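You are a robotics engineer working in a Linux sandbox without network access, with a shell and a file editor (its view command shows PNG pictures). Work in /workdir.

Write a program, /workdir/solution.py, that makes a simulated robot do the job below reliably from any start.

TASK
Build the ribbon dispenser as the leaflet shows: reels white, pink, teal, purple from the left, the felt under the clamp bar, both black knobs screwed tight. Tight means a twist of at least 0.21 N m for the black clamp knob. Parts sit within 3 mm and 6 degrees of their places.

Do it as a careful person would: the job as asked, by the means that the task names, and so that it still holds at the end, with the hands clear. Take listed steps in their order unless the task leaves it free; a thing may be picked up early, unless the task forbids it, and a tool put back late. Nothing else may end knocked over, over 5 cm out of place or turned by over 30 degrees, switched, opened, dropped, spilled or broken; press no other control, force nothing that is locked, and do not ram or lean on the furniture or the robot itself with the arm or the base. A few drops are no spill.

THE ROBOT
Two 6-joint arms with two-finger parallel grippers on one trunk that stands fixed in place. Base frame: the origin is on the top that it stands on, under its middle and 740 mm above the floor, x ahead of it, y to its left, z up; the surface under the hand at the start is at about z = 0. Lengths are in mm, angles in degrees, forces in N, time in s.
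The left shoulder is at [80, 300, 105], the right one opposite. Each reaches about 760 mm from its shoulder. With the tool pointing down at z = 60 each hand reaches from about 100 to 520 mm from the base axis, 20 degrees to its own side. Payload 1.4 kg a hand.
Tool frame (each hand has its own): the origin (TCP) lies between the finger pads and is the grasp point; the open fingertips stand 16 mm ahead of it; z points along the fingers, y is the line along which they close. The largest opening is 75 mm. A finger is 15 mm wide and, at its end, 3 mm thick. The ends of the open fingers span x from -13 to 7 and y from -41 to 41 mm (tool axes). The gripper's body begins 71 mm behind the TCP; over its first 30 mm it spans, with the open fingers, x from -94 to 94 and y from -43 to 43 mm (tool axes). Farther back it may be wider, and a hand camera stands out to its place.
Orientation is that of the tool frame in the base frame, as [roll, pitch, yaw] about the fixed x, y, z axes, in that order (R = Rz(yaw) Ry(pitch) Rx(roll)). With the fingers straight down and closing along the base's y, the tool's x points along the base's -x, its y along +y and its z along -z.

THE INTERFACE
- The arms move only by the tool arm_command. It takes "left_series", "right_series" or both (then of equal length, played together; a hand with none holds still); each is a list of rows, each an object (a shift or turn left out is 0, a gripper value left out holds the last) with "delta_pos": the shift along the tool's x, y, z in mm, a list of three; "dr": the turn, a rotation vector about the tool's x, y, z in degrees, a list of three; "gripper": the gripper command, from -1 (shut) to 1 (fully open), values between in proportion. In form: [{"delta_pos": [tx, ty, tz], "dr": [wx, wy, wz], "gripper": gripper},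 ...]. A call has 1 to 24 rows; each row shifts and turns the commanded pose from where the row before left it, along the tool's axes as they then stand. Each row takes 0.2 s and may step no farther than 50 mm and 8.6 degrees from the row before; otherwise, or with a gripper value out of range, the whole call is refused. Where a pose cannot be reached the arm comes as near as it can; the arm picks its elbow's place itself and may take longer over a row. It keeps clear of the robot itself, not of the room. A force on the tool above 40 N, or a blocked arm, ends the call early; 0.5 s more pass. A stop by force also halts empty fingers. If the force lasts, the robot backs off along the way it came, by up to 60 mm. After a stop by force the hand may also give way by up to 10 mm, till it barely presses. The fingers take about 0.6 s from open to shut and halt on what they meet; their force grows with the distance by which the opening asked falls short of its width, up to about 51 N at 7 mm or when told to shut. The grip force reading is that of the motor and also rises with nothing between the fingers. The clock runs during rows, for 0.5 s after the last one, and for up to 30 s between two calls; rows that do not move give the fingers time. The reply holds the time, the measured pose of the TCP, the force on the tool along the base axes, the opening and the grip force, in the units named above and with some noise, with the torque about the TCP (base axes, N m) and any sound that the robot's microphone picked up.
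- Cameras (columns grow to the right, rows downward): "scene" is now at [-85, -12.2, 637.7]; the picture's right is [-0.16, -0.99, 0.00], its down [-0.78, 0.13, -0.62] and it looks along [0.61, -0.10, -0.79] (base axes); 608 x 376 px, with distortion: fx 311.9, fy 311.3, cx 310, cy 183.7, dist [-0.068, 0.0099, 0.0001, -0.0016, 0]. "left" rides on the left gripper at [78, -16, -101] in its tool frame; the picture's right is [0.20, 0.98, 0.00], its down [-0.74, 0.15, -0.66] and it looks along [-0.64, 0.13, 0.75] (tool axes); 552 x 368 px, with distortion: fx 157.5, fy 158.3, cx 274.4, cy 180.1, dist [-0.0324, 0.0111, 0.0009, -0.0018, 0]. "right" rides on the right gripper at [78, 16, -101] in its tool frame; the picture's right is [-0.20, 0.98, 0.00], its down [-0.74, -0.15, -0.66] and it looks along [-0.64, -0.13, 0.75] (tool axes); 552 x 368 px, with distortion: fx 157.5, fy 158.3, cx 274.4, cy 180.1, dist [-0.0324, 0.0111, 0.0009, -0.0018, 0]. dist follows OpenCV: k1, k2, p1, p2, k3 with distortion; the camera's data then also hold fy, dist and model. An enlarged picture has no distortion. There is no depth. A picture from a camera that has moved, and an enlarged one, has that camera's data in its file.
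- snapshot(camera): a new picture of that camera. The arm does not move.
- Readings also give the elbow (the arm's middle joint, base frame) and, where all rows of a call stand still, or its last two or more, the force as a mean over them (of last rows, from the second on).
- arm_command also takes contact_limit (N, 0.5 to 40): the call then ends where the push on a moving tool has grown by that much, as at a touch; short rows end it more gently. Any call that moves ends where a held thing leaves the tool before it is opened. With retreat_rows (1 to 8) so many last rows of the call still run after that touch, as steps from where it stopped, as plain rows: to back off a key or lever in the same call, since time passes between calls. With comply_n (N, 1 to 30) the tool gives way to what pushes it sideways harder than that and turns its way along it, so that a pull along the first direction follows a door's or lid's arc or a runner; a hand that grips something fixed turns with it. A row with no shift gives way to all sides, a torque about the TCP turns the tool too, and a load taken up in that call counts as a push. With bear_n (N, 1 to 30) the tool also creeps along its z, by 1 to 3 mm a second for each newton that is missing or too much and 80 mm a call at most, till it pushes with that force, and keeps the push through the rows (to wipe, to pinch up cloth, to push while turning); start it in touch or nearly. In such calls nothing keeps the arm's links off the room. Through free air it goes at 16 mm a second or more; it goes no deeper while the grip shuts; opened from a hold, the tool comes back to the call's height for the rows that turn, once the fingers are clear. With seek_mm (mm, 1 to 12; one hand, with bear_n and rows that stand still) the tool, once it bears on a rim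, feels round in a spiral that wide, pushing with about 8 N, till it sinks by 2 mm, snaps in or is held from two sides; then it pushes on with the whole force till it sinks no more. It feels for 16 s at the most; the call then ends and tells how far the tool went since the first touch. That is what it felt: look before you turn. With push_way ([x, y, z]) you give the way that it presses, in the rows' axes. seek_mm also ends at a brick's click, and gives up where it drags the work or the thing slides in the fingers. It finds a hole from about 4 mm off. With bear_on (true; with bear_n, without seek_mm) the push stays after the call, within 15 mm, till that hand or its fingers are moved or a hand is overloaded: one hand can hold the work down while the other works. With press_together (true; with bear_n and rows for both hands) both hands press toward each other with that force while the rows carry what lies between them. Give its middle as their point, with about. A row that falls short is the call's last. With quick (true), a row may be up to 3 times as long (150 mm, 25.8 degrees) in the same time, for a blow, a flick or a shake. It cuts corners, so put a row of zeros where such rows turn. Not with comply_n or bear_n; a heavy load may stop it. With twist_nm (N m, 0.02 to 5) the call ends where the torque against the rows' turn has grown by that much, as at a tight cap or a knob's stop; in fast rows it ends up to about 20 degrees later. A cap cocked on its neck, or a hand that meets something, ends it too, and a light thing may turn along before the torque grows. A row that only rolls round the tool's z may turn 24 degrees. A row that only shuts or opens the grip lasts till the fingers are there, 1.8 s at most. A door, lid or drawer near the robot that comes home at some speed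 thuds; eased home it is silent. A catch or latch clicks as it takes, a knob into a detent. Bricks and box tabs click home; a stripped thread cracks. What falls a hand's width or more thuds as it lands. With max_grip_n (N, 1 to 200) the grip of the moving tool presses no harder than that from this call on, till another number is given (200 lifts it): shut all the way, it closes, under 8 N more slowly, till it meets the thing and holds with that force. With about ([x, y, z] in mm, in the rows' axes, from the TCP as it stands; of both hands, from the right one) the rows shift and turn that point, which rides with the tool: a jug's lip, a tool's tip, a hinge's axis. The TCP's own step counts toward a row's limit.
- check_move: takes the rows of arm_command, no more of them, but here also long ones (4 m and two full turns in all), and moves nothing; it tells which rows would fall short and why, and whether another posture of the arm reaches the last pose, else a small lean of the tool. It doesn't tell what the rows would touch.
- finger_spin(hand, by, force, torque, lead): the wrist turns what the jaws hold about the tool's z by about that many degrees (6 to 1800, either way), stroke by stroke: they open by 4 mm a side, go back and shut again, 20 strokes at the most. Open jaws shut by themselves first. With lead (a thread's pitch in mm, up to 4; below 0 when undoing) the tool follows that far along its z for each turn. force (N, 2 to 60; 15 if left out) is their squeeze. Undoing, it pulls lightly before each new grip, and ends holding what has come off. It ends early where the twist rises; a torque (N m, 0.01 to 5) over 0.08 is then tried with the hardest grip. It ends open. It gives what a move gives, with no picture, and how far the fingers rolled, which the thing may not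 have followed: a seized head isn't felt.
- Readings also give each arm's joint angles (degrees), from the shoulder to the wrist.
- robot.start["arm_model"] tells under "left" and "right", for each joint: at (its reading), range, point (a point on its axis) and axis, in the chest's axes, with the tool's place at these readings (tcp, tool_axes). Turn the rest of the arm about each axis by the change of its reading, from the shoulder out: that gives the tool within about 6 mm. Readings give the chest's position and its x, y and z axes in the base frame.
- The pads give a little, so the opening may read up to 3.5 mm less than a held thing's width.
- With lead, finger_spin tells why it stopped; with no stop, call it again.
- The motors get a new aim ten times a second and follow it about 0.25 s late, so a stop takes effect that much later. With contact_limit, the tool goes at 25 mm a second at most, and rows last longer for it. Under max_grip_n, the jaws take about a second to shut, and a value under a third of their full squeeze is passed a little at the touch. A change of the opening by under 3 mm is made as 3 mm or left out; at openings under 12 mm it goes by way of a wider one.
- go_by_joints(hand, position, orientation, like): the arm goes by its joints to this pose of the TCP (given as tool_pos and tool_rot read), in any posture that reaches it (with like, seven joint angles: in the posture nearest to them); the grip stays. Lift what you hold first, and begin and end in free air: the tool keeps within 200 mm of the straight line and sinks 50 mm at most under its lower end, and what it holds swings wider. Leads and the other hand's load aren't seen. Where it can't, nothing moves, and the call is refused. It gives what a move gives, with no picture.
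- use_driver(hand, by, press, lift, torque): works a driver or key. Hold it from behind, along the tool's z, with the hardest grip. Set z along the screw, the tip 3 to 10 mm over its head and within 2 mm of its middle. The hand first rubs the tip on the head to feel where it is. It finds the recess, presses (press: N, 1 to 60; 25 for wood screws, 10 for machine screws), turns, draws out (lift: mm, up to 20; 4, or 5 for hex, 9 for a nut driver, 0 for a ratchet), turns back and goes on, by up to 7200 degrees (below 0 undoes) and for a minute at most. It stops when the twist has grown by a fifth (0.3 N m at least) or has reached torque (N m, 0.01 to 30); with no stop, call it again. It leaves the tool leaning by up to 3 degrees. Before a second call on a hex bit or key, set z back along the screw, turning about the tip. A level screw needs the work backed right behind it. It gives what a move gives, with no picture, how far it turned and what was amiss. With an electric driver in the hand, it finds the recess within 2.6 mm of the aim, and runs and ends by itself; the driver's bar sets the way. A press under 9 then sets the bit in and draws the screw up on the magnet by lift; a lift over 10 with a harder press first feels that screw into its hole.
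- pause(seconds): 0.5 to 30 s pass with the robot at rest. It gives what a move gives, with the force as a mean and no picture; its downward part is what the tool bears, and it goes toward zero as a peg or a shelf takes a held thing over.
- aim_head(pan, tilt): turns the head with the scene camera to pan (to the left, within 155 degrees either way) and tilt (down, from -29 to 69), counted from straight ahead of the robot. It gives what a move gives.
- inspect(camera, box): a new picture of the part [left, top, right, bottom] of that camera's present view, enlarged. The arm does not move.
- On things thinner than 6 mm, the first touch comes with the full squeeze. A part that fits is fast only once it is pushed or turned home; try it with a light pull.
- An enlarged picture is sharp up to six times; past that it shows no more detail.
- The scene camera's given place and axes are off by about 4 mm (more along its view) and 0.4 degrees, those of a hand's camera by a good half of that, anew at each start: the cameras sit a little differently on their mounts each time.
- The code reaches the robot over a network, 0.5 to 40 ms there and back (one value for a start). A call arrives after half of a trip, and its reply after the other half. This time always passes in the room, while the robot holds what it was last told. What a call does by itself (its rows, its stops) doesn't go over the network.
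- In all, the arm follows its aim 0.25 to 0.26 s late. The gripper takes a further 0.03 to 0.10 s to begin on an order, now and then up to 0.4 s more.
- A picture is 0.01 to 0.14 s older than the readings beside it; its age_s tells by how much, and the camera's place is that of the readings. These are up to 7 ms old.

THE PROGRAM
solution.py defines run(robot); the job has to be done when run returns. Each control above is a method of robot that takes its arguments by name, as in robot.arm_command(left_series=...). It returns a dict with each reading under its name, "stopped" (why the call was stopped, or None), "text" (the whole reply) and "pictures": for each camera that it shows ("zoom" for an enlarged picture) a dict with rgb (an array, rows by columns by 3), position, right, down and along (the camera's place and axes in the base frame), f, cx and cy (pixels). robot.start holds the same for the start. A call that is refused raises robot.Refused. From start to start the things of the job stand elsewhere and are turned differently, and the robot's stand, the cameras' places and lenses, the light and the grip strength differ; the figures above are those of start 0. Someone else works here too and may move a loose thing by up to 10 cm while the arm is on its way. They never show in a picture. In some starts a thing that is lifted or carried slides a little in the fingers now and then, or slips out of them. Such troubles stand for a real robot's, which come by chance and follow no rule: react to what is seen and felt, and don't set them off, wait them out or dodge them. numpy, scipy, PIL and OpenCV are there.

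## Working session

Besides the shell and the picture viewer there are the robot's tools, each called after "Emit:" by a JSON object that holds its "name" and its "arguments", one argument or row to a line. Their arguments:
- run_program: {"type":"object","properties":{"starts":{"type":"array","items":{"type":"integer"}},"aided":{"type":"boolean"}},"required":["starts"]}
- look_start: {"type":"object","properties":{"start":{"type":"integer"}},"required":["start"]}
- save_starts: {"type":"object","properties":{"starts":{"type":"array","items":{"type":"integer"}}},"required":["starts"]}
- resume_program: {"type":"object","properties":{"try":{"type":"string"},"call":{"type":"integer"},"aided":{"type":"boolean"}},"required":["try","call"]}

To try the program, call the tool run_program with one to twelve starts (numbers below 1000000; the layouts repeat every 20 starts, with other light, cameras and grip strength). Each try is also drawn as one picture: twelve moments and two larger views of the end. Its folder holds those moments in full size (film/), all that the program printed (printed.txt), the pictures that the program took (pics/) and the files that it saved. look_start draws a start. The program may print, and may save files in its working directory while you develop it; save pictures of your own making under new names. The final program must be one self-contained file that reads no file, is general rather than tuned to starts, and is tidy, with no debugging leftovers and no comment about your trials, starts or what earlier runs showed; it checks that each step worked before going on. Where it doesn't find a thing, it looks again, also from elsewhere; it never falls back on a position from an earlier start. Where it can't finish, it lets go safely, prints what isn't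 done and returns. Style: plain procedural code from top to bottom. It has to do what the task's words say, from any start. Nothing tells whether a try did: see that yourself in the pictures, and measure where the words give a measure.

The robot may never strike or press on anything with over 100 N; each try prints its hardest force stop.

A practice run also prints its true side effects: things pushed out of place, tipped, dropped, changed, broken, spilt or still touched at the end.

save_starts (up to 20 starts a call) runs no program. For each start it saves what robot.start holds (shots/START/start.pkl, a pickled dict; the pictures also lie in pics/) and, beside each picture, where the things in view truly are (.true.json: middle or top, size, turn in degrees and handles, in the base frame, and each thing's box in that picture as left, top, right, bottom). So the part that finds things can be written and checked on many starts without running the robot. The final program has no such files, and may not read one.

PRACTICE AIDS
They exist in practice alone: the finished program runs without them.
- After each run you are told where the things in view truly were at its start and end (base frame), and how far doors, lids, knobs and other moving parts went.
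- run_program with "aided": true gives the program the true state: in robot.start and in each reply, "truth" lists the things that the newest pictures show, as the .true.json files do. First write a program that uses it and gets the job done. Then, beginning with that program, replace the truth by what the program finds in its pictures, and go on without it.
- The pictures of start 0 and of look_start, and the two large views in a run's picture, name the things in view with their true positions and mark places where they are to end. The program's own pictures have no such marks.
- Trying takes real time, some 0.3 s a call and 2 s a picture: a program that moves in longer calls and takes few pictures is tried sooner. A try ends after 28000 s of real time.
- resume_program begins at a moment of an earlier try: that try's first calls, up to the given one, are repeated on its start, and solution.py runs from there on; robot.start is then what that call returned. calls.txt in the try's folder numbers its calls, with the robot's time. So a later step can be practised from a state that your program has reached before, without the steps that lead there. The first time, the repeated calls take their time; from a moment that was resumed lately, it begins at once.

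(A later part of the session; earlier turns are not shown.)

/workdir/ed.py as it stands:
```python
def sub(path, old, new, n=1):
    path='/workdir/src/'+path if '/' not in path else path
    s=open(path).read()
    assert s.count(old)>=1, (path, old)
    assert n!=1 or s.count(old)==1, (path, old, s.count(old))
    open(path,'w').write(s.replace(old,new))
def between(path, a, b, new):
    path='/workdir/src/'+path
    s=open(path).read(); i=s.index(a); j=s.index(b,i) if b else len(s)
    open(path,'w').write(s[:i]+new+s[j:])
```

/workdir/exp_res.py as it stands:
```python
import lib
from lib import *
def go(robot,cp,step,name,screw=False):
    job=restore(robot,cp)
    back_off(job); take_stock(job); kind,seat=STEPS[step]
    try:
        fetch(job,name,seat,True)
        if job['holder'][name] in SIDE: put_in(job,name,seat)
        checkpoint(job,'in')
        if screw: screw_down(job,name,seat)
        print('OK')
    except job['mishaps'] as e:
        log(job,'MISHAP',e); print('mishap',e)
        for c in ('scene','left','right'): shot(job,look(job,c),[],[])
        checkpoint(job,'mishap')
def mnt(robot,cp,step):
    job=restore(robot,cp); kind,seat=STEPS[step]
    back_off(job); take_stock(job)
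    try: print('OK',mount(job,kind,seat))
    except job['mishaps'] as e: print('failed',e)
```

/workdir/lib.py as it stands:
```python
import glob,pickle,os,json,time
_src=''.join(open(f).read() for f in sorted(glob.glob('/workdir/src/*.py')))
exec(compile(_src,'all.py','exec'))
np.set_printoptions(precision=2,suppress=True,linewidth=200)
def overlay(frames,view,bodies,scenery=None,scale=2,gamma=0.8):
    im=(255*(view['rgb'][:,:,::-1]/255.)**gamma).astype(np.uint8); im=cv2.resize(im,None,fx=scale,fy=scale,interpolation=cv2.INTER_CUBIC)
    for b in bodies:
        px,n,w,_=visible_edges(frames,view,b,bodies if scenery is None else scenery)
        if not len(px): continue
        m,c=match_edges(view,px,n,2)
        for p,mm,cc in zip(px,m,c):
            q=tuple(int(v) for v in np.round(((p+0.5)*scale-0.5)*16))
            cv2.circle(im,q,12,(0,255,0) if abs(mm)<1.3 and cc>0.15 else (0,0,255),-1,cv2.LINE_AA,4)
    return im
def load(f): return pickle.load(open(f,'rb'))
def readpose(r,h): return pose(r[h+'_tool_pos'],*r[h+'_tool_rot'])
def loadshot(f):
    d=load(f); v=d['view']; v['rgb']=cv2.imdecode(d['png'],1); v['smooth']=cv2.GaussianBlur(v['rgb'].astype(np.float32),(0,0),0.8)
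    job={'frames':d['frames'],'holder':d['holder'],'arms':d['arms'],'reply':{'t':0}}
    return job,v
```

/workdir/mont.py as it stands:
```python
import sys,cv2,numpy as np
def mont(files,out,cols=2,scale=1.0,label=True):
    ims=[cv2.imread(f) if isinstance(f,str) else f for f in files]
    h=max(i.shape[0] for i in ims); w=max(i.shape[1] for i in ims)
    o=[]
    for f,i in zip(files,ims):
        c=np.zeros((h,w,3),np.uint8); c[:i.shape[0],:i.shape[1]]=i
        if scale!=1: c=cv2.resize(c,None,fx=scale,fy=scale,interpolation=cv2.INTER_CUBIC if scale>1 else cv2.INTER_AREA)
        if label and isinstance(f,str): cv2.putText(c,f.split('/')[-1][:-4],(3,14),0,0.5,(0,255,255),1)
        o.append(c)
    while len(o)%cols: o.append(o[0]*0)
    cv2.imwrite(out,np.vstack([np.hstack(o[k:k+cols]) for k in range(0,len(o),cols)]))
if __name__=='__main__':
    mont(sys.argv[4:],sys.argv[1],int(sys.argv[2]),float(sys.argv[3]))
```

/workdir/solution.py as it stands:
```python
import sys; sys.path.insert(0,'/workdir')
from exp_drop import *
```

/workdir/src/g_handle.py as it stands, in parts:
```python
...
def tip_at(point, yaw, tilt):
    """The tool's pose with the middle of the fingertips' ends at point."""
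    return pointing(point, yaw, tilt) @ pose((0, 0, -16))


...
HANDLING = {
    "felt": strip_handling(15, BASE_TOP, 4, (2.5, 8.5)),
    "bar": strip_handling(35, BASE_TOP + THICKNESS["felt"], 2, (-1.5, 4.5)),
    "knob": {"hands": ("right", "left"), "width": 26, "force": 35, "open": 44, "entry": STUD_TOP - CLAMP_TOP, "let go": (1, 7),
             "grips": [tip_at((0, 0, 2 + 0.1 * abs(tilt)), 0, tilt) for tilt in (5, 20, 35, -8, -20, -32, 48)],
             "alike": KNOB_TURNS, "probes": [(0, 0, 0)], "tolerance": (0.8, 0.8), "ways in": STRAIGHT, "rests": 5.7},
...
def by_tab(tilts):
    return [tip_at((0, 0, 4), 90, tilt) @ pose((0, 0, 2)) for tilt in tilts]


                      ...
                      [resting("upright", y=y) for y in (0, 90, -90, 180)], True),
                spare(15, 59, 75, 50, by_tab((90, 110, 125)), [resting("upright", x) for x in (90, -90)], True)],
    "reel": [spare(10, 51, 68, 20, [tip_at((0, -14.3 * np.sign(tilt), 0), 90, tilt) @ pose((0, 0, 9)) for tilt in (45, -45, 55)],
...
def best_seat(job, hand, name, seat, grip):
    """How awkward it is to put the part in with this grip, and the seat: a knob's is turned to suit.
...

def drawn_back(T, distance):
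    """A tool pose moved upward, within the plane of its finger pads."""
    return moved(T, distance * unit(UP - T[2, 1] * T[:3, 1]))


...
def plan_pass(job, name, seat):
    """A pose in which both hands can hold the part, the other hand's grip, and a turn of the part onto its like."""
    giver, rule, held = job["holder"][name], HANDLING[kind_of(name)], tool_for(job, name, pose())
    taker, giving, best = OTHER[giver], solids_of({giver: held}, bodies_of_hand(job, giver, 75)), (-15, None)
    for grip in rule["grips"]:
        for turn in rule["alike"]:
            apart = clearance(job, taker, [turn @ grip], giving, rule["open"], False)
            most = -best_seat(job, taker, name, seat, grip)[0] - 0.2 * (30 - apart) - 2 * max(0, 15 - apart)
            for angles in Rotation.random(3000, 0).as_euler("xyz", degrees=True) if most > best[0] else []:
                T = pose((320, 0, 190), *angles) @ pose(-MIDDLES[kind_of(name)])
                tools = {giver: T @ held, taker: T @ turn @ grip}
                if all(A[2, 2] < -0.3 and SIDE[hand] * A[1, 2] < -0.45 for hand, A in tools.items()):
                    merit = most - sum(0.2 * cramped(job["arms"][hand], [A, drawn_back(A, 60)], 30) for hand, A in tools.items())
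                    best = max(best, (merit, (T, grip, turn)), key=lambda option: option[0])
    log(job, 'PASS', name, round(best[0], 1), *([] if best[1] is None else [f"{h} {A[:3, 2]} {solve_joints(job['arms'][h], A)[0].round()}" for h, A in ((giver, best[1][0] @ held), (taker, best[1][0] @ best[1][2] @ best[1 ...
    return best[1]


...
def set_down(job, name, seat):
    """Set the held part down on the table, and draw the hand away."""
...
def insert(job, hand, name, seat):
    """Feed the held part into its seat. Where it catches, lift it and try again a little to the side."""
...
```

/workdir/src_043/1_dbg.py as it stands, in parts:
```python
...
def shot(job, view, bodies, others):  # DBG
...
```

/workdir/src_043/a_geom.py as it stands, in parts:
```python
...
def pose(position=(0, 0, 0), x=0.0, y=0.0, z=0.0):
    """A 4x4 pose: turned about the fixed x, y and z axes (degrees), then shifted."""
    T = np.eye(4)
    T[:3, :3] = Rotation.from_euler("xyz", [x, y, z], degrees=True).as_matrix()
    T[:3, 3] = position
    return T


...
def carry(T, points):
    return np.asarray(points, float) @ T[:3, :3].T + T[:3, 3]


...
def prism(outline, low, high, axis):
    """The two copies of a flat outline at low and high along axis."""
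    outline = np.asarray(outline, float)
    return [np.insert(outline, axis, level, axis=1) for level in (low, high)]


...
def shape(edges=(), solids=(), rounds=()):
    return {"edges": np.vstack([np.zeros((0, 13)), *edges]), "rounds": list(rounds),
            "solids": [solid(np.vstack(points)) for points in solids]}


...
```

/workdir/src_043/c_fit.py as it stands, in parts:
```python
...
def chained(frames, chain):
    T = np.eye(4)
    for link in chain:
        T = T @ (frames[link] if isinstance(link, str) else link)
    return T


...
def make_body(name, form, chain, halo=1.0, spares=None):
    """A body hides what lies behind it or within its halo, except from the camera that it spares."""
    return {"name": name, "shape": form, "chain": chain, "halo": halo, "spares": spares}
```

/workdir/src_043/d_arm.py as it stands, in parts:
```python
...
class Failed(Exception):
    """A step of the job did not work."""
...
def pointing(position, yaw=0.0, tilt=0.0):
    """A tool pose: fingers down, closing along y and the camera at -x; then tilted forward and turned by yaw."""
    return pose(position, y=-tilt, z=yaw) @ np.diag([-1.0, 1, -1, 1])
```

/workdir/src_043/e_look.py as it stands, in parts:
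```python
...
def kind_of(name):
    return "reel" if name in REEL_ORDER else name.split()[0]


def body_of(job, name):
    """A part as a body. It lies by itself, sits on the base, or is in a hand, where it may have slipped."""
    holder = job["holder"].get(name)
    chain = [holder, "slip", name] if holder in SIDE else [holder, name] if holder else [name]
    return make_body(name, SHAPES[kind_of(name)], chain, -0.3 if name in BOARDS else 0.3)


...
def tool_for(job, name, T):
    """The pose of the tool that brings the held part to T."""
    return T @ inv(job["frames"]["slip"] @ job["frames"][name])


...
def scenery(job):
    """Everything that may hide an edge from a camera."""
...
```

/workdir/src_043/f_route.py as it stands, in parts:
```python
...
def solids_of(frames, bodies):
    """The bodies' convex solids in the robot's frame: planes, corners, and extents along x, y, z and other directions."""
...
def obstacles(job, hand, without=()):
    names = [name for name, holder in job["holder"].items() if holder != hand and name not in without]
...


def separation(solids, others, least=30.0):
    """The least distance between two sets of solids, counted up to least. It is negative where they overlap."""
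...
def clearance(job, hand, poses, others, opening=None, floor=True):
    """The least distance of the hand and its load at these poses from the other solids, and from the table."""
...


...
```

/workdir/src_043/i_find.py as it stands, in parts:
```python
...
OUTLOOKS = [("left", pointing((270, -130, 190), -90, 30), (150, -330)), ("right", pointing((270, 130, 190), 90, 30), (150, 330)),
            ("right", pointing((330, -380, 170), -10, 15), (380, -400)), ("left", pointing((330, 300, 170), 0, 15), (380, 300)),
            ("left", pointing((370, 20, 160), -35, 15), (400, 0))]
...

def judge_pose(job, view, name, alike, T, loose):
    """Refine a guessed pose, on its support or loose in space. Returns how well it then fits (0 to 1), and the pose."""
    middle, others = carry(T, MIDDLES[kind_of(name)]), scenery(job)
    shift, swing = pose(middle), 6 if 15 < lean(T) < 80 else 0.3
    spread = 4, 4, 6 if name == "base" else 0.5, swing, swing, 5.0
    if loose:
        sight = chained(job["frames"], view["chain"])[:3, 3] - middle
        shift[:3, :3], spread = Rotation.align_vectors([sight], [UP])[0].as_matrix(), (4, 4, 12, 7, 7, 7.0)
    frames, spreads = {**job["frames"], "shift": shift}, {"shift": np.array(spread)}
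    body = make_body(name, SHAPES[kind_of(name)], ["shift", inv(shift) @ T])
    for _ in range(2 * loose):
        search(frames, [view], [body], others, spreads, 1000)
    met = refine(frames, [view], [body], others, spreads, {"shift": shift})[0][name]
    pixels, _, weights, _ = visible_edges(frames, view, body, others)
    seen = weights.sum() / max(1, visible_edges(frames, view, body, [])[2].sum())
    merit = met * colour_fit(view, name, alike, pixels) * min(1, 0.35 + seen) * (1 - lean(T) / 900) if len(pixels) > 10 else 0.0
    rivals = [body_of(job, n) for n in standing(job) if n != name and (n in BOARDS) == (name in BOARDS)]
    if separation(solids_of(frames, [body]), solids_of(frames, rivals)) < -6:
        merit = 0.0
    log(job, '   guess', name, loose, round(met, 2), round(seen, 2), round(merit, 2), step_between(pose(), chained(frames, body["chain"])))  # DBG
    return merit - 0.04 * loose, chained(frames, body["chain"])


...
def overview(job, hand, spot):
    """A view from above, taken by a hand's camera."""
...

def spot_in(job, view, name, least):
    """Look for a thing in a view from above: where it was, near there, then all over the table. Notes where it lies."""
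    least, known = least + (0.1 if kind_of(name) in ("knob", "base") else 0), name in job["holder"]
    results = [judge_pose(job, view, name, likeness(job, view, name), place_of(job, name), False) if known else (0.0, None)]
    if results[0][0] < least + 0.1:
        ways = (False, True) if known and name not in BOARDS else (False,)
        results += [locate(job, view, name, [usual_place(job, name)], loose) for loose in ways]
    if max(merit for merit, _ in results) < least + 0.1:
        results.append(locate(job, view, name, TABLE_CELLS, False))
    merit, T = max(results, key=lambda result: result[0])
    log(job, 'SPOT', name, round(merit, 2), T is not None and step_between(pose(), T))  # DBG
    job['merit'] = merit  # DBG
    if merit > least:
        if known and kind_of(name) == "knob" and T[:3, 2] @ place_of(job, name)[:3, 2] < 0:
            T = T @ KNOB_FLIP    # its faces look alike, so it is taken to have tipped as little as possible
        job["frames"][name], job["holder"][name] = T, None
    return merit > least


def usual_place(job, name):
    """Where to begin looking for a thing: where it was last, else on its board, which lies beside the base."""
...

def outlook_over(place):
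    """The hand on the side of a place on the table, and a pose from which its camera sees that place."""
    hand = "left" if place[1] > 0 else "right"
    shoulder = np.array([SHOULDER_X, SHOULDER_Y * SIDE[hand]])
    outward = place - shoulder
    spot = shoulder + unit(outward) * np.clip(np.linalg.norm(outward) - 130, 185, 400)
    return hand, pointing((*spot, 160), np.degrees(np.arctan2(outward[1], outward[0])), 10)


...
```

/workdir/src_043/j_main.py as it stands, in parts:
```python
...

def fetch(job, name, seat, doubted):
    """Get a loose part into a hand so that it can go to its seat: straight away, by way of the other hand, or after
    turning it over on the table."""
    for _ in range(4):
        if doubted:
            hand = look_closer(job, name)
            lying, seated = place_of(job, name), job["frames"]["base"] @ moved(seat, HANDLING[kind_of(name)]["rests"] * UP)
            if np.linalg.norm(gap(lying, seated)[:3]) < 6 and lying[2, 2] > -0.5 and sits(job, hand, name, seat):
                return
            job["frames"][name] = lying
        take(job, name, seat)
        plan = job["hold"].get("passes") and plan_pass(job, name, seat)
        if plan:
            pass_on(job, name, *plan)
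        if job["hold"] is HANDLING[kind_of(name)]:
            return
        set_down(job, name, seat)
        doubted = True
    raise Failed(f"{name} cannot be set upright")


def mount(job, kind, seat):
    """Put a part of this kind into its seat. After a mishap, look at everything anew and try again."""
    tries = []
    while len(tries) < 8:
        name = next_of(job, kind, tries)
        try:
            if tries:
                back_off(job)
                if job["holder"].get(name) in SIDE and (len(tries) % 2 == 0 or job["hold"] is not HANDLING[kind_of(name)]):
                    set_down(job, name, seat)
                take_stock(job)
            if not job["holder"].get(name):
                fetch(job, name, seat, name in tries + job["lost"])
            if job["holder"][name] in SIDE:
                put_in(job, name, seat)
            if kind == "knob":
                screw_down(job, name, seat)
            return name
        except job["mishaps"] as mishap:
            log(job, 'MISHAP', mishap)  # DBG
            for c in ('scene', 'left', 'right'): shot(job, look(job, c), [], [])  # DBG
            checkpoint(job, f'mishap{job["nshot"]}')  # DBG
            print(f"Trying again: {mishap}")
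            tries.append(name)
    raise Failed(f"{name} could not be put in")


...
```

View /tmp/m.png

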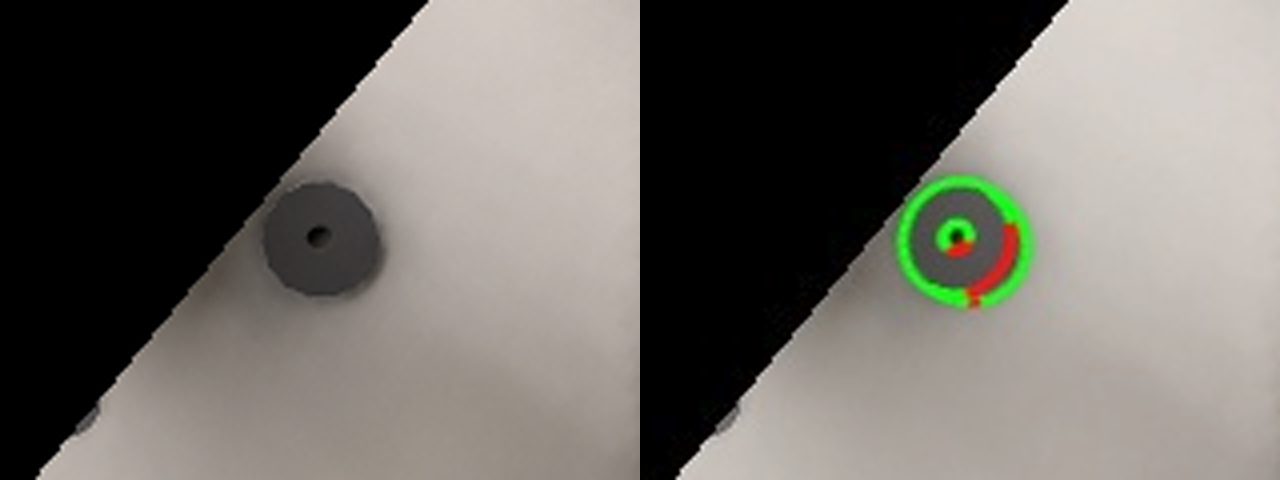

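```bash
cd /workdir && python3 - <<'EOF'
from ed import *
f='i_find.py'
sub(f,'''def judge_pose(job, view, name, alike, T, loose):''','''def leans_on_nothing(job, name, T):
    """Whether a knob at T is tipped although nothing stands under its raised side."""
    if kind_of(name) != "knob" or not 0.2 < abs(T[2, 2]) < 0.97:
        return False
    points = carry(T, SHAPES["knob"]["solids"][0][1])
    footprint = shape(solids=[prism(points[:, :2], points[:, 2].min() + 8, points[:, 2].min() + 9, 2)])
    return separation(solids_of({}, [make_body(name, footprint, [])]), obstacles(job, "", [name])) > 5.5


def judge_pose(job, view, name, alike, T, loose):''')
sub(f,'''        merit = 0.0
    log(job, '   guess\'''','''        merit = 0.0
    merit *= 0.8 if leans_on_nothing(job, name, chained(frames, body["chain"])) else 1
    log(job, '   guess\'''')
sub(f,'''def spot_in(job, view, name, least):''','''def spot_in(job, view, name, least, afresh=False):''')
sub(f,'''    if results[0][0] < least + 0.1:
''','''    if afresh or results[0][0] < least + 0.1:
''')
between(f,'def outlook_over(place):',None,'''def outlook_over(place, aside):
    """The hand on the side of a place on the table, and a pose from which its camera sees that place."""
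    hand = "left" if place[1] > 0 else "right"
    shoulder = np.array([SHOULDER_X, SHOULDER_Y * SIDE[hand]])
    outward = place - shoulder
    distance = np.clip(np.linalg.norm(outward) - 130, 185, 400)
    yaw = np.degrees(np.arctan2(outward[1], outward[0]) + aside / distance)
    return hand, pose((*shoulder, 0), z=yaw) @ pointing((distance, 0, 160), 0, 10)


def look_closer(job, name, failures):
    """Look at a part with a hand's camera, from another side after each failure; for a lost one, from one outlook after
    the other. Returns that hand."""
    near, lost = usual_place(job, name), name in job["lost"]
    outlooks = [outlook[:2] for outlook in sorted(OUTLOOKS, key=lambda outlook: np.linalg.norm(outlook[2] - near))]
    outlooks.insert(0 if name in job["holder"] else 1, outlook_over(near, (0, 0, 80, -80)[failures % 4]))
    for hand, spot in outlooks:
        view = overview(job, hand, spot)
        found = spot_in(job, view, name, 0.55, failures > 0)
        shot(job, view, [body_of(job, n) for n in job["holder"]], scenery(job))  # DBG
        if found or not lost:
            job["lost"] = [other for other in job["lost"] if other != name]
            return hand
    raise Failed(f"{name} is nowhere to be seen")
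''')
f='j_main.py'
sub(f,'''def fetch(job, name, seat, doubted):''','''def fetch(job, name, seat, failures):''')
sub(f,'''    for _ in range(4):
        if doubted:
            hand = look_closer(job, name)
''','''    for turned_over in range(4):
        if turned_over or failures or name in job["lost"]:
            hand = look_closer(job, name, failures)
''')
sub(f,'''        set_down(job, name, seat)
        doubted = True
''','''        set_down(job, name, seat)
''')
sub(f,'''name in tries + job["lost"])''','''tries.count(name))''')
EOF
sed -i 's/fetch(job,name,seat,True)/fetch(job,name,seat,1)/' exp_res.py
W=150 ./show.sh "MISHAP|PLAN upright|SPOT upright 3" runs/044_start8 | sed -n 4,30p
```

```text
 109.6 SPOT upright 3 0.84 [384.52 189.59   8.06  -0.01   0.02   1.73]
 190.3 MISHAP the right arm was stopped on its way
 201.7 SPOT upright 3 0.85 [384.3  189.51   8.06  -0.01   0.03   1.74]
 272.9 PLAN upright 1 -0.6 left cost 0 open 28 tilt 40 z [ 0.64  0.02 -0.77] [ 31.   2. 121.  22. 110.  26.]
 313.1 PLAN upright 3 0.0 left cost 0 open 28 tilt 25 z [ 0.42  0.01 -0.91] [ 20.   7. 110.  39.  99.  20.]
 330.0 MISHAP the left arm was stopped on its way
 339.3 SPOT upright 3 0.79 [387.12 123.93   9.36  73.91   1.06   2.05]
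 365.5 SPOT upright 3 0.72 [387.22 120.5    9.38  73.88   0.67   2.69]
 365.5 PLAN upright 3 -25.1 left cost 15 open 75 tilt 90 z [ 0.03 -0.28 -0.96] [ 28.  22. 101.  48.  77. -58.]
 376.9 MISHAP the left hand met something
 384.9 SPOT upright 3 0.81 [ 385.9   123.22   11.77   -1.61  107.06 -142.83]
 396.3 SPOT upright 3 0.81 [ 385.16  121.79   12.47   -2.76  108.   -141.67]
 396.3 PLAN upright 3 -19.8 left cost 15 open 75 tilt 90 z [ 0.01 -0.26 -0.96] [ 28.  22.  99.  51.  77. -58.]
 408.5 MISHAP the left hand met something
 416.4 SPOT upright 3 0.82 [ 386.37  122.99   11.58   -1.37  106.91 -143.01]
 416.4 PLAN upright 2 0.0 left cost 0 open 28 tilt 25 z [ 0.42  0.01 -0.91] [ 12.   4. 114.  38.  96.  12.]
 458.1 PLAN upright 3 -18.1 left cost 15 open 75 tilt 90 z [ 0.01 -0.28 -0.96] [ 28.  22. 100.  50.  76. -59.]
 471.6 MISHAP the left hand met something
 479.3 SPOT upright 3 0.82 [ 386.3   122.97   11.88   -1.28  106.96 -143.1 ]
 490.9 SPOT upright 3 0.77 [ 385.53  121.69   12.53   -2.34  107.8  -141.9 ]
 490.9 PLAN upright 3 -18.9 left cost 15 open 75 tilt 90 z [ 0.01 -0.27 -0.96] [ 28.  22.  99.  50.  77. -58.]
 504.4 MISHAP the left hand met something
 512.1 SPOT upright 3 0.82 [ 386.51  122.98   11.63   -1.23  106.96 -143.1 ]
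 522.7 SPOT upright 3 0.73 [ 385.77  121.65   12.41   -2.18  107.99 -141.72]
 522.7 PLAN upright 3 -21.7 left cost 10 open 75 tilt 75 z [-0.   -0.01 -1.  ] [ 23.  21. 102.  57.  90. 115.]
 536.6 MISHAP the left hand met something
 543.9 SPOT upright 3 0.83 [386.14 122.7   12.36  73.38   0.92   1.41]
```

```bash
cd /workdir && awk '$1>=396.4 && $1<=409' runs/044_start8/log.txt | grep -E "send|shot|GRIP" | cut -c1-135;  awk '$1>=544' runs/044_start8/log.txt | grep -E "PLAN upright 3|GRIP upright 3|PASS|MISHAP" | cut -c1-135 | head
```

```text
 401.3 send left 15 at [383.58 123.06  72.15] lag [ 1.9  -1.39 -0.04 -0.4  -0.16 -0.2 ] F [-2.6, 0.1, -0.7] w 74.9  ["left joints allow
 401.3    shot 149
 401.3    shot 150
 403.3 send left 3 at [387.92 120.87  50.46] lag [-0.57 -1.24 -1.18 -0.45  0.24 -0.32] F [-1.9, 0.9, 0.9] w 74.9  ["left joints allow a
 404.0 send left 1 at [386.82 120.68  49.18] lag [-1.74 -0.92 -0.87 -0.59  0.49 -0.12] F [2.6, -0.9, 0.5] w 74.9  ["left joints allow a
 404.0    shot 151
 405.3 send left 3 at [385.57 119.8   33.67] lag [-1.79 -0.69 -7.84 -0.36  0.67 -0.22] F [2.5, -1.5, 5.5] w 74.9  ["left joints allow a
 406.1 send left 1 at [385.87 120.    33.16] lag [ -2.02  -0.72 -14.22  -0.03   0.86  -0.43] F [3.6, -1.2, 9.8] w 74.9  ["left joints a
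 406.8 send left 1 at [385.48 119.    32.66] lag [ -1.84   0.26 -20.09   0.2    1.05  -0.35] F [2.3, -0.1, 12.5] w 74.9  ["left joints 
 406.8    shot 152
 407.7 send left 1 at [386.1  119.68  33.13] lag [ -2.39   0.1  -27.13   0.34   1.21  -0.3 ] F [2.8, 0.2, 15.5] w 74.9  ["left joints a
 408.5    shot 153
 408.5    shot 154
 408.5    shot 155
 582.6 PLAN upright 3 -17.2 left cost 15 open 75 tilt 90 z [ 0.01 -0.29 -0.96] [ 28.  22. 100.  50.  76. -60.]
 593.9 MISHAP the left hand met something
 621.7 PLAN upright 3 -18.3 left cost 15 open 75 tilt 90 z [ 0.01 -0.27 -0.96] [ 28.  22.  99.  51.  77. -59.]
 633.8 MISHAP the left hand met something
 663.5 PLAN upright 3 -18.1 left cost 15 open 75 tilt 110 z [ 0.02 -0.59 -0.81] [ 19.  16. 111.  38.  57. -65.]
 676.5 GRIP upright 3 [-1.84  2.35  1.68 -0.45 -0.72  0.5 ]
 679.1 PASS upright 3 -0.7 left [ 0.15 -0.85 -0.5 ] [ 31. -13. 121.  23.  49. -32.] right [ 0.3   0.75 -0.59] [ 30.  -4. 109.  27.  60.
 693.5 GRIP upright 3 [-0.93  0.06 -0.22  0.27  1.37  0.25]
 872.4 MISHAP the right arm was stopped on its way
```

```bash
cd /workdir && python3 mont.py /tmp/m.png 2 0.9 runs/044_start8/o/151.jpg runs/044_start8/o/152.jpg runs/044_start8/o/153.jpg runs/044_start8/o/154.jpg
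```

```text
(no output)
```

View /tmp/m.png

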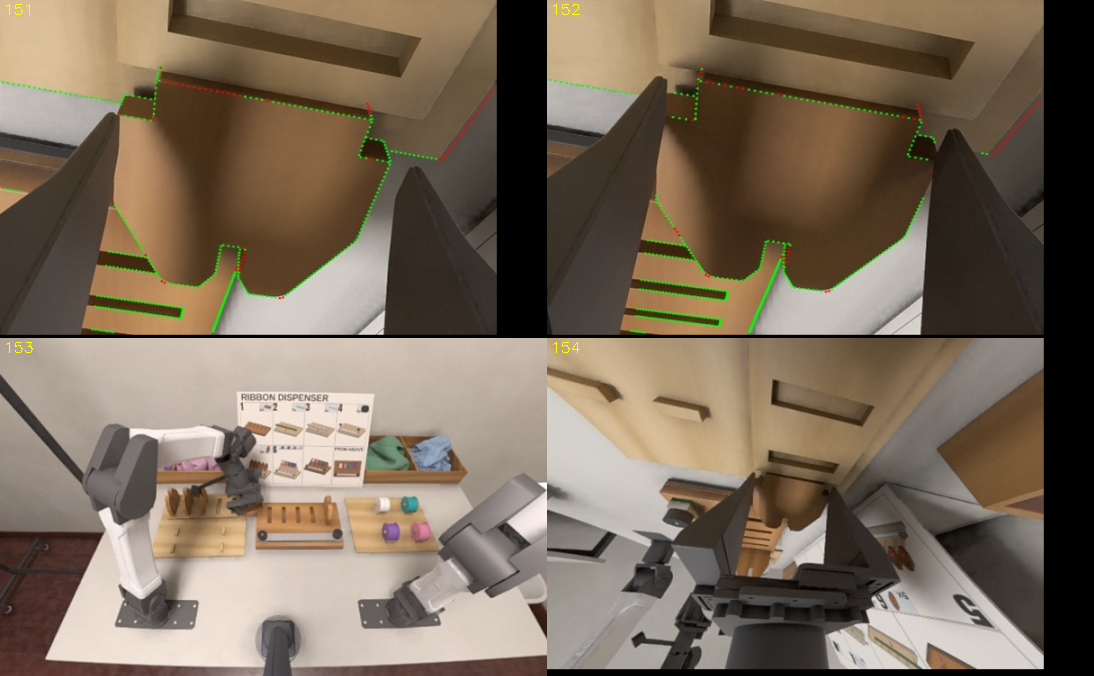

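```bash
cd /workdir && cat > /tmp/d.py <<'EOF'
import sys; sys.path.insert(0,'/workdir')
from lib import *
job=load('runs/039_start4/cp_mishap188.pkl'); job['reply']={'t':0}
part=solids_of({},[make_body('u',SHAPES['upright'],[])])
for zt,back in ((4,2),(2,2),(1,0),(0,0)):
  print(zt,back,end=': ')
  for t in (-135,-120,-105,-90,-75,-60,90,100,110,125,140):
    T=tip_at((0,0,zt),90,t)@pose((0,0,back)); 
    closed=clearance(job,'left',[T],part[:1],59.5-4,False)
    print(t,round(clearance(job,'left',[T],part[1:],70,False),1),f'({closed:.0f})',end=' | ')
  print()
EOF
python3 /tmp/d.py; grep -h "PLAN upright.*cost 1[05]" runs/03[6-9]*/log.txt runs/044*/log.txt -A14 | grep -E "PLAN|GRIP|MISHAP" | cut -c1-90 | awk '/PLAN/{p=$0; next} p{print p, "=>", $2,$3,$4,$5; p=""}' | cut -c1-140 | head
```

```text
4 2: -135 3.0 (-2) | -120 2.5 (-2) | -105 2.4 (-2) | -90 2.7 (-2) | -75 1.0 (-2) | -60 -1.3 (-2) | 90 -4.5 (-2) | 100 -2.9 (-2) | 110 -1.3 (-2) | 125 0.9 (-2) | 140 2.4 (-2) | 
2 2: -135 5.0 (-2) | -120 4.5 (-2) | -105 4.4 (-2) | -90 4.7 (-2) | -75 2.9 (-2) | -60 0.4 (-2) | 90 -3.2 (-2) | 100 -1.3 (-2) | 110 0.5 (-2) | 125 2.8 (-2) | 140 4.4 (-2) | 
1 0: -135 7.4 (-2) | -120 6.5 (-2) | -105 5.9 (-2) | -90 5.7 (-2) | -75 3.8 (-2) | -60 1.3 (-2) | 90 -1.1 (-2) | 100 1.0 (-2) | 110 2.9 (-2) | 125 5.3 (-2) | 140 7.0 (-2) | 
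0 0: -135 8.4 (-2) | -120 7.5 (-2) | -105 6.9 (-2) | -90 6.7 (-2) | -75 4.8 (-2) | -60 2.2 (-2) | 90 -0.4 (-2) | 100 1.8 (-2) | 110 3.8 (-2) | 125 6.2 (-2) | 140 8.0 (-2) | 
 398.6 PLAN upright 5 -12.4 right cost 10 tilt 50 pick [  1.89 -39.97   5.08] => GRIP upright 5 [
 442.0 PLAN upright 5 -12.4 right cost 10 tilt 50 pick [  3.22 -37.99   4.29] => GRIP upright 5 [-0.52
 530.9 PLAN upright 5 -12.4 right cost 10 tilt 50 pick [  1.22 -40.     3.15] => GRIP upright 5 [
 578.5 PLAN upright 5 -12.3 right cost 10 tilt 50 pick [  2.52 -38.43  -0.27] => GRIP upright 5 [
 402.3 PLAN upright 5 -14.8 right cost 10 tilt 90 z [ 0. -0. -1.] [ 32.   6. 117.  57.  90 => GRIP upright 5 [-0.96
 506.7 PLAN upright 5 -12.8 right cost 10 tilt 90 z [-0.  0. -1.] [ -54.   26.   97.   57. => MISHAP upright 5 cannot
 791.7 PLAN upright 5 -11.7 right cost 10 tilt 90 z [-0. -0. -1.] [-55.  45.  67.  69.  90 => MISHAP upright 5 is
 516.9 PLAN upright 3 -11.8 right cost 10 open 75 tilt 90 z [-0.  0. -1.] [ 77.  30.  91.  => MISHAP the left arm
 653.0 PLAN upright 3 -11.8 right cost 10 open 75 tilt 90 z [ 0.  0. -1.] [ 77.  30.  90.  => MISHAP the left arm
 493.1 PLAN upright 4 -22.9 left cost 15 open 75 tilt 90 z [ 0.03 -0.13 -0.99] [ 30.  22.  => MISHAP the left hand
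```

```bash
cd /workdir && python3 - <<'EOF'
from ed import *
f='g_handle.py'
sub(f,'''    return [tip_at((0, 0, 4), 90, tilt) @ pose((0, 0, 2)) for tilt in tilts]''','''    return [tip_at((0, 0, 3.5 if tilt < 0 else 2), 90, tilt) @ pose((0, 0, 2)) for tilt in tilts]''')
sub(f,'''by_tab((90, 110, 125))''','''by_tab((115, 130))''')
EOF
awk '$1>=380' runs/039_start3/log.txt | grep -E "SPOT upright 5|GRIP upright 5|HELD upright 5|PASS|REST|MISHAP|PLAN upright 5.*cost" | awk '!/PLAN/ || $1!=t {print} {t=$1}' | cut -c1-150 | head -40;  awk '$1>=500' runs/044_start10/log.txt | grep -E "PASS|REST|MISHAP" | cut -c1-150
```

```text
 402.3 SPOT upright 5 0.79 [ 299.56 -187.43   29.85   89.9    -5.16   -5.02]
 411.4 GRIP upright 5 [-0.96 -0.57  0.02  0.13  0.01 -0.09]
 414.5 HELD upright 5 [-0.34  0.73  1.3  -0.86 -0.1  -0.26]
 414.5 PASS upright 5 -15
 414.5 REST upright 5 -12.2 [ 281.36 -672.79    5.84   69.28  -69.28  -69.28] z [ 0.01 -0.   -1.  ] [-55.  44.  68.  68.  89. -55.]
 434.1 SPOT upright 5 0.84 [ 281.24 -674.02    5.85   69.22  -69.4   -69.36]
 446.6 GRIP upright 5 [ 0.59  0.45  0.87 -0.08  0.25  0.02]
 449.4 HELD upright 5 [-0.3   2.07  0.1   0.18  0.86  0.14]
 449.4 PASS upright 5 -15
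 449.4 REST upright 5 -12.2 [ 281.36 -672.79    5.84   69.28  -69.28  -69.28] z [-0.  0. -1.] [-55.  45.  66.  69.  90. -54.]
 463.9 SPOT upright 5 0.85 [ 281.6  -673.11    5.8    69.12  -69.54  -69.55]
 474.7 GRIP upright 5 [-0.58  0.12 -0.46 -0.12  0.15  0.14]
 477.5 HELD upright 5 [-0.34 -0.79  1.76  0.12  0.05 -0.07]
 477.5 PASS upright 5 -15
 477.5 REST upright 5 -12.2 [ 281.36 -672.79    5.84   69.28  -69.28  -69.28] z [-0. -0. -1.] [-55.  45.  66.  69.  90. -55.]
 491.3 SPOT upright 5 0.84 [ 281.64 -672.8     5.8    69.27  -69.3   -69.29]
 503.9 GRIP upright 5 [ 0.02  0.49  0.21  0.02 -0.14  0.11]
 506.7 HELD upright 5 [-0.3  -0.46  0.89 -0.13  0.39 -0.26]
 506.7 PASS upright 5 -15
 506.7 REST upright 5 -12.2 [ 281.36 -672.79    5.84   69.28  -69.28  -69.28] z [ 0. -0. -1.] [-55.  44.  67.  68.  90. -55.]
 517.7 MISHAP upright 5 cannot be set upright
 523.5 SPOT upright 5 0.49 [290.37 -81.31  17.49  -7.26  -7.21   0.52]
 791.7 SPOT upright 5 0.85 [ 281.8  -672.68    5.85   69.21  -69.36  -69.33]
 796.4 MISHAP upright 5 is not where it was
 804.0 SPOT upright 5 0.48 [290.13 -81.25  17.29  -7.2   -7.05   0.55]
 833.4 SPOT upright 5 0.85 [ 214.63 -666.82    5.85   69.43  -69.03  -68.98]
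 851.8 GRIP upright 5 [-0.92  0.74  0.54 -0.16  0.25  0.08]
 854.8 HELD upright 5 [-0.29  0.79  1.29  0.29  0.38 -0.12]
 854.8 PASS upright 5 -2.7 right [ 0.05  0.69 -0.72] [ 23.  -1. 114.  43.  52. 110.] left [ 0.62 -0.59 -0.52] [ 40. -16. 122.  15.  87.  56.]
 875.4 GRIP upright 5 [ 0.11 -1.09 -0.25  0.06 -0.63 -0.14]
 938.4 MISHAP the right arm was stopped on its way
 525.8 MISHAP the left arm was stopped on its way
 577.7 PASS upright 3 -15
 577.7 REST upright 3 -11.8 [150.7   43.56   5.84  90.     0.     0.  ] z [-0. -0. -1.] [ 77.  30.  90.  59.  90. -13.]
 626.9 PASS upright 3 -15
 626.9 REST upright 3 -11.8 [150.7   43.56   5.84  90.     0.     0.  ] z [-0.  0. -1.] [ 77.  30.  90.  60.  90. -13.]
 661.9 MISHAP the left arm was stopped on its way
 723.0 PASS upright 3 -4.3 right [-0.15  0.74 -0.65] [25. 26. 72. 67. 43. 33.] left [ 0.58 -0.47 -0.67] [ 67. -10. 122.  24. 111. -99.]
 855.6 MISHAP the right arm was stopped on its way
 893.1 MISHAP white is not where it was
```

```bash
cd /workdir && python3 - <<'EOF'
from ed import *
f='g_handle.py'
sub(f,'''            most = -best_seat(job, taker, name, seat, grip)[0] - 0.2''','''            most = -min(6, best_seat(job, taker, name, seat, grip)[0]) - 0.2''')
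sub(f,'''def drawn_back(T, distance):''','''def can_seat(job, name, seat):
    """Whether the hand holds the part so that it can take it to its seat."""
    return (job["hold"] is HANDLING[kind_of(name)]
            and best_seat(job, job["holder"][name], name, seat, tool_for(job, name, pose()))[0] < 16)


def drawn_back(T, distance):''')
f='j_main.py'
sub(f,'''        if job["hold"] is HANDLING[kind_of(name)]:
            return
''','''        if can_seat(job, name, seat):
            return
''')
sub(f,'''job["hold"] is not HANDLING[kind_of(name)]):''','''not can_seat(job, name, seat)):''')
EOF
grep -h "PLAN" runs/03[3-5]*/log.txt | awk '$4+0<-3 || $5+0<-3' | cut -c1-100 | head; python3 tu.py knob reel
```

```text
 309.4 PLAN knob 2 -7.0 right tilt 32 pick [  1.31   4.7  -19.8 ]
3 [ 269. -160.] r5 m0.1 q108 r28 | r5 m-0.0 q132 r38 | r25 m0.1 q108 r28 | r25 m0.0 q120 r40 | r25 m0.1 q123 r14
5 [313. -59.] r20 m-0.8 q87 r21 | r5 m-0.3 q117 r19 | r25 m0.1 q80 r30 | r25 m0.0 q91 r19 | r25 m0.1 q99 r36 | r25 m-0.0 q106 r26
6 [311. -65.] r5 m0.1 q78 r38 | r32 m-4.5 q110 r17 | r25 m0.1 q82 r28 | r25 m0.1 q92 r16 | r25 m0.1 q101 r33 | r25 m-0.0 q107 r24
7 [309. -67.] r5 m0.1 q79 r33 | r5 m-0.0 q119 r9 | r25 m0.0 q83 r30 | r25 m0.0 q93 r18 | r25 m0.0 q101 r35 | r25 m-0.0 q108 r26
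8 [314. -65.] r5 m0.1 q77 r23 | r5 m0.1 q118 r33 | r25 m0.1 q82 r30 | r25 m0.0 q92 r19 | r25 m0.1 q100 r36 | r25 m-0.0 q107 r26
9 [ 324. -110.] r5 m0.1 q88 r28 | r48 m-2.2 q133 r45 | r25 m0.0 q90 r34 | r25 m0.0 q99 r25 | r25 m0.1 q105 r42 | r25 m0.0 q111 r16
10 [ 316. -159.] r5 m-0.2 q100 r34 | r25 m0.0 q101 r38 | r25 m0.0 q112 r47 | r25 m0.0 q116 r20
11 [316. -59.] r5 m0.1 q75 r24 | r20 m-0.2 q128 r45 | r25 m0.0 q80 r33 | r25 m0.0 q90 r19 | r25 m0.0 q99 r38 | r25 m0.0 q106 r14
14 [318.  -9.] r20 m-0.3 q70 r48 | r5 m-0.2 q110 r22 | r25 m-0.1 q63 r31 | r25 m-0.0 q77 r28 | r25 m0.1 q88 r32 | r25 m-0.0 q97 r27
17 [313.  45.] r20 m-0.3 q59 r39 | r5 m0.1 q101 r10 | r40 m-0.8 q62 r16 | r32 m-0.3 q69 r20 | r25 m0.1 q75 r30 | r25 m0.1 q87 r16
18 [315. -63.] r5 m0.1 q77 r35 | r5 m0.1 q118 r17 | r25 m0.1 q81 r32 | r25 m0.0 q91 r20 | r25 m0.1 q100 r38 | r25 m-0.0 q106 r28
19 [309. -61.] r5 m0.1 q77 r37 | r5 m0.1 q118 r30 | r25 m0.1 q81 r28 | r25 m0.1 q92 r18 | r25 m0.0 q100 r34 | r25 m-0.0 q107 r24
2 [268. -59.] r5 m0.1 q84 r32 | r20 m-2.5 q110 r11 | r25 m0.1 q88 r21 | r25 m0.0 q98 r13 | r25 m0.1 q106 r26 | r25 m-0.1 q113 r23
4 [ 261. -119.] r5 m0.1 q100 r19 | r5 m0.1 q131 r39 | r25 m0.1 q102 r22 | r25 m0.0 q116 r32 | r25 m-0.1 q121 r24
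12 [308.  -9.] r32 m-2.1 q76 r15 | r5 m-0.1 q112 r6 | r25 m0.0 q65 r29 | r25 m-0.0 q79 r26 | r25 m0.0 q90 r30 | r25 m-0.0 q99 r25
```

```bash
cd /workdir && ls && wc -l src/*.py && python3 mk.py && wc -l solution.py && cat mk.py
```

```text
__pycache__
an1.py
bias.py
bl.py
cal2.py
cal3.py
cal4.py
cal5.py
cal6.py
cal_base.pkl
cal_base.py
cal_mount.pkl
cal_rack.pkl
calib.py
dev.py
dv.py
ed.py
exp.py
exp_drop.py
exp_felt.py
exp_res.py
exp_seek.py
exp_stroke.py
fin.py
fin2.py
inject.py
lib.py
mk.py
mont.py
ms.py
pics
q3.py
q4.py
refit.py
runs
shots
show.sh
sl.py
sl2.py
sol_034.py
solution.py
src
src_025
src_029
src_033
src_035
src_043
st
st.py
start0
t1.py
t2.py
t3.py
tc.py
tcp.py
td.py
tf.py
tk.py
tk2.py
tp.py
tr.py
tu.py
    9 src/0_head.py
   19 src/1_dbg.py
  145 src/a_geom.py
  125 src/b_parts.py
  181 src/c_fit.py
  157 src/d_arm.py
  111 src/e_look.py
  146 src/f_route.py
  450 src/g_handle.py
   84 src/h_screw.py
  257 src/i_find.py
  135 src/j_main.py
 1819 total
1826 lines
1823 solution.py
import glob,sys
final = 'final' in sys.argv
out=''
for f in sorted(glob.glob('/workdir/src/*.py')):
    if final and f.endswith('1_dbg.py'): continue
    s=''.join(l for l in open(f) if not (final and l.rstrip().endswith('# DBG')))
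    out += s.strip('\n')+'\n\n\n'
open('/workdir/solution.py','w').write(out.rstrip('\n')+'\n')
compile(out,'s','exec'); print(len(out.split('\n')),'lines')
```

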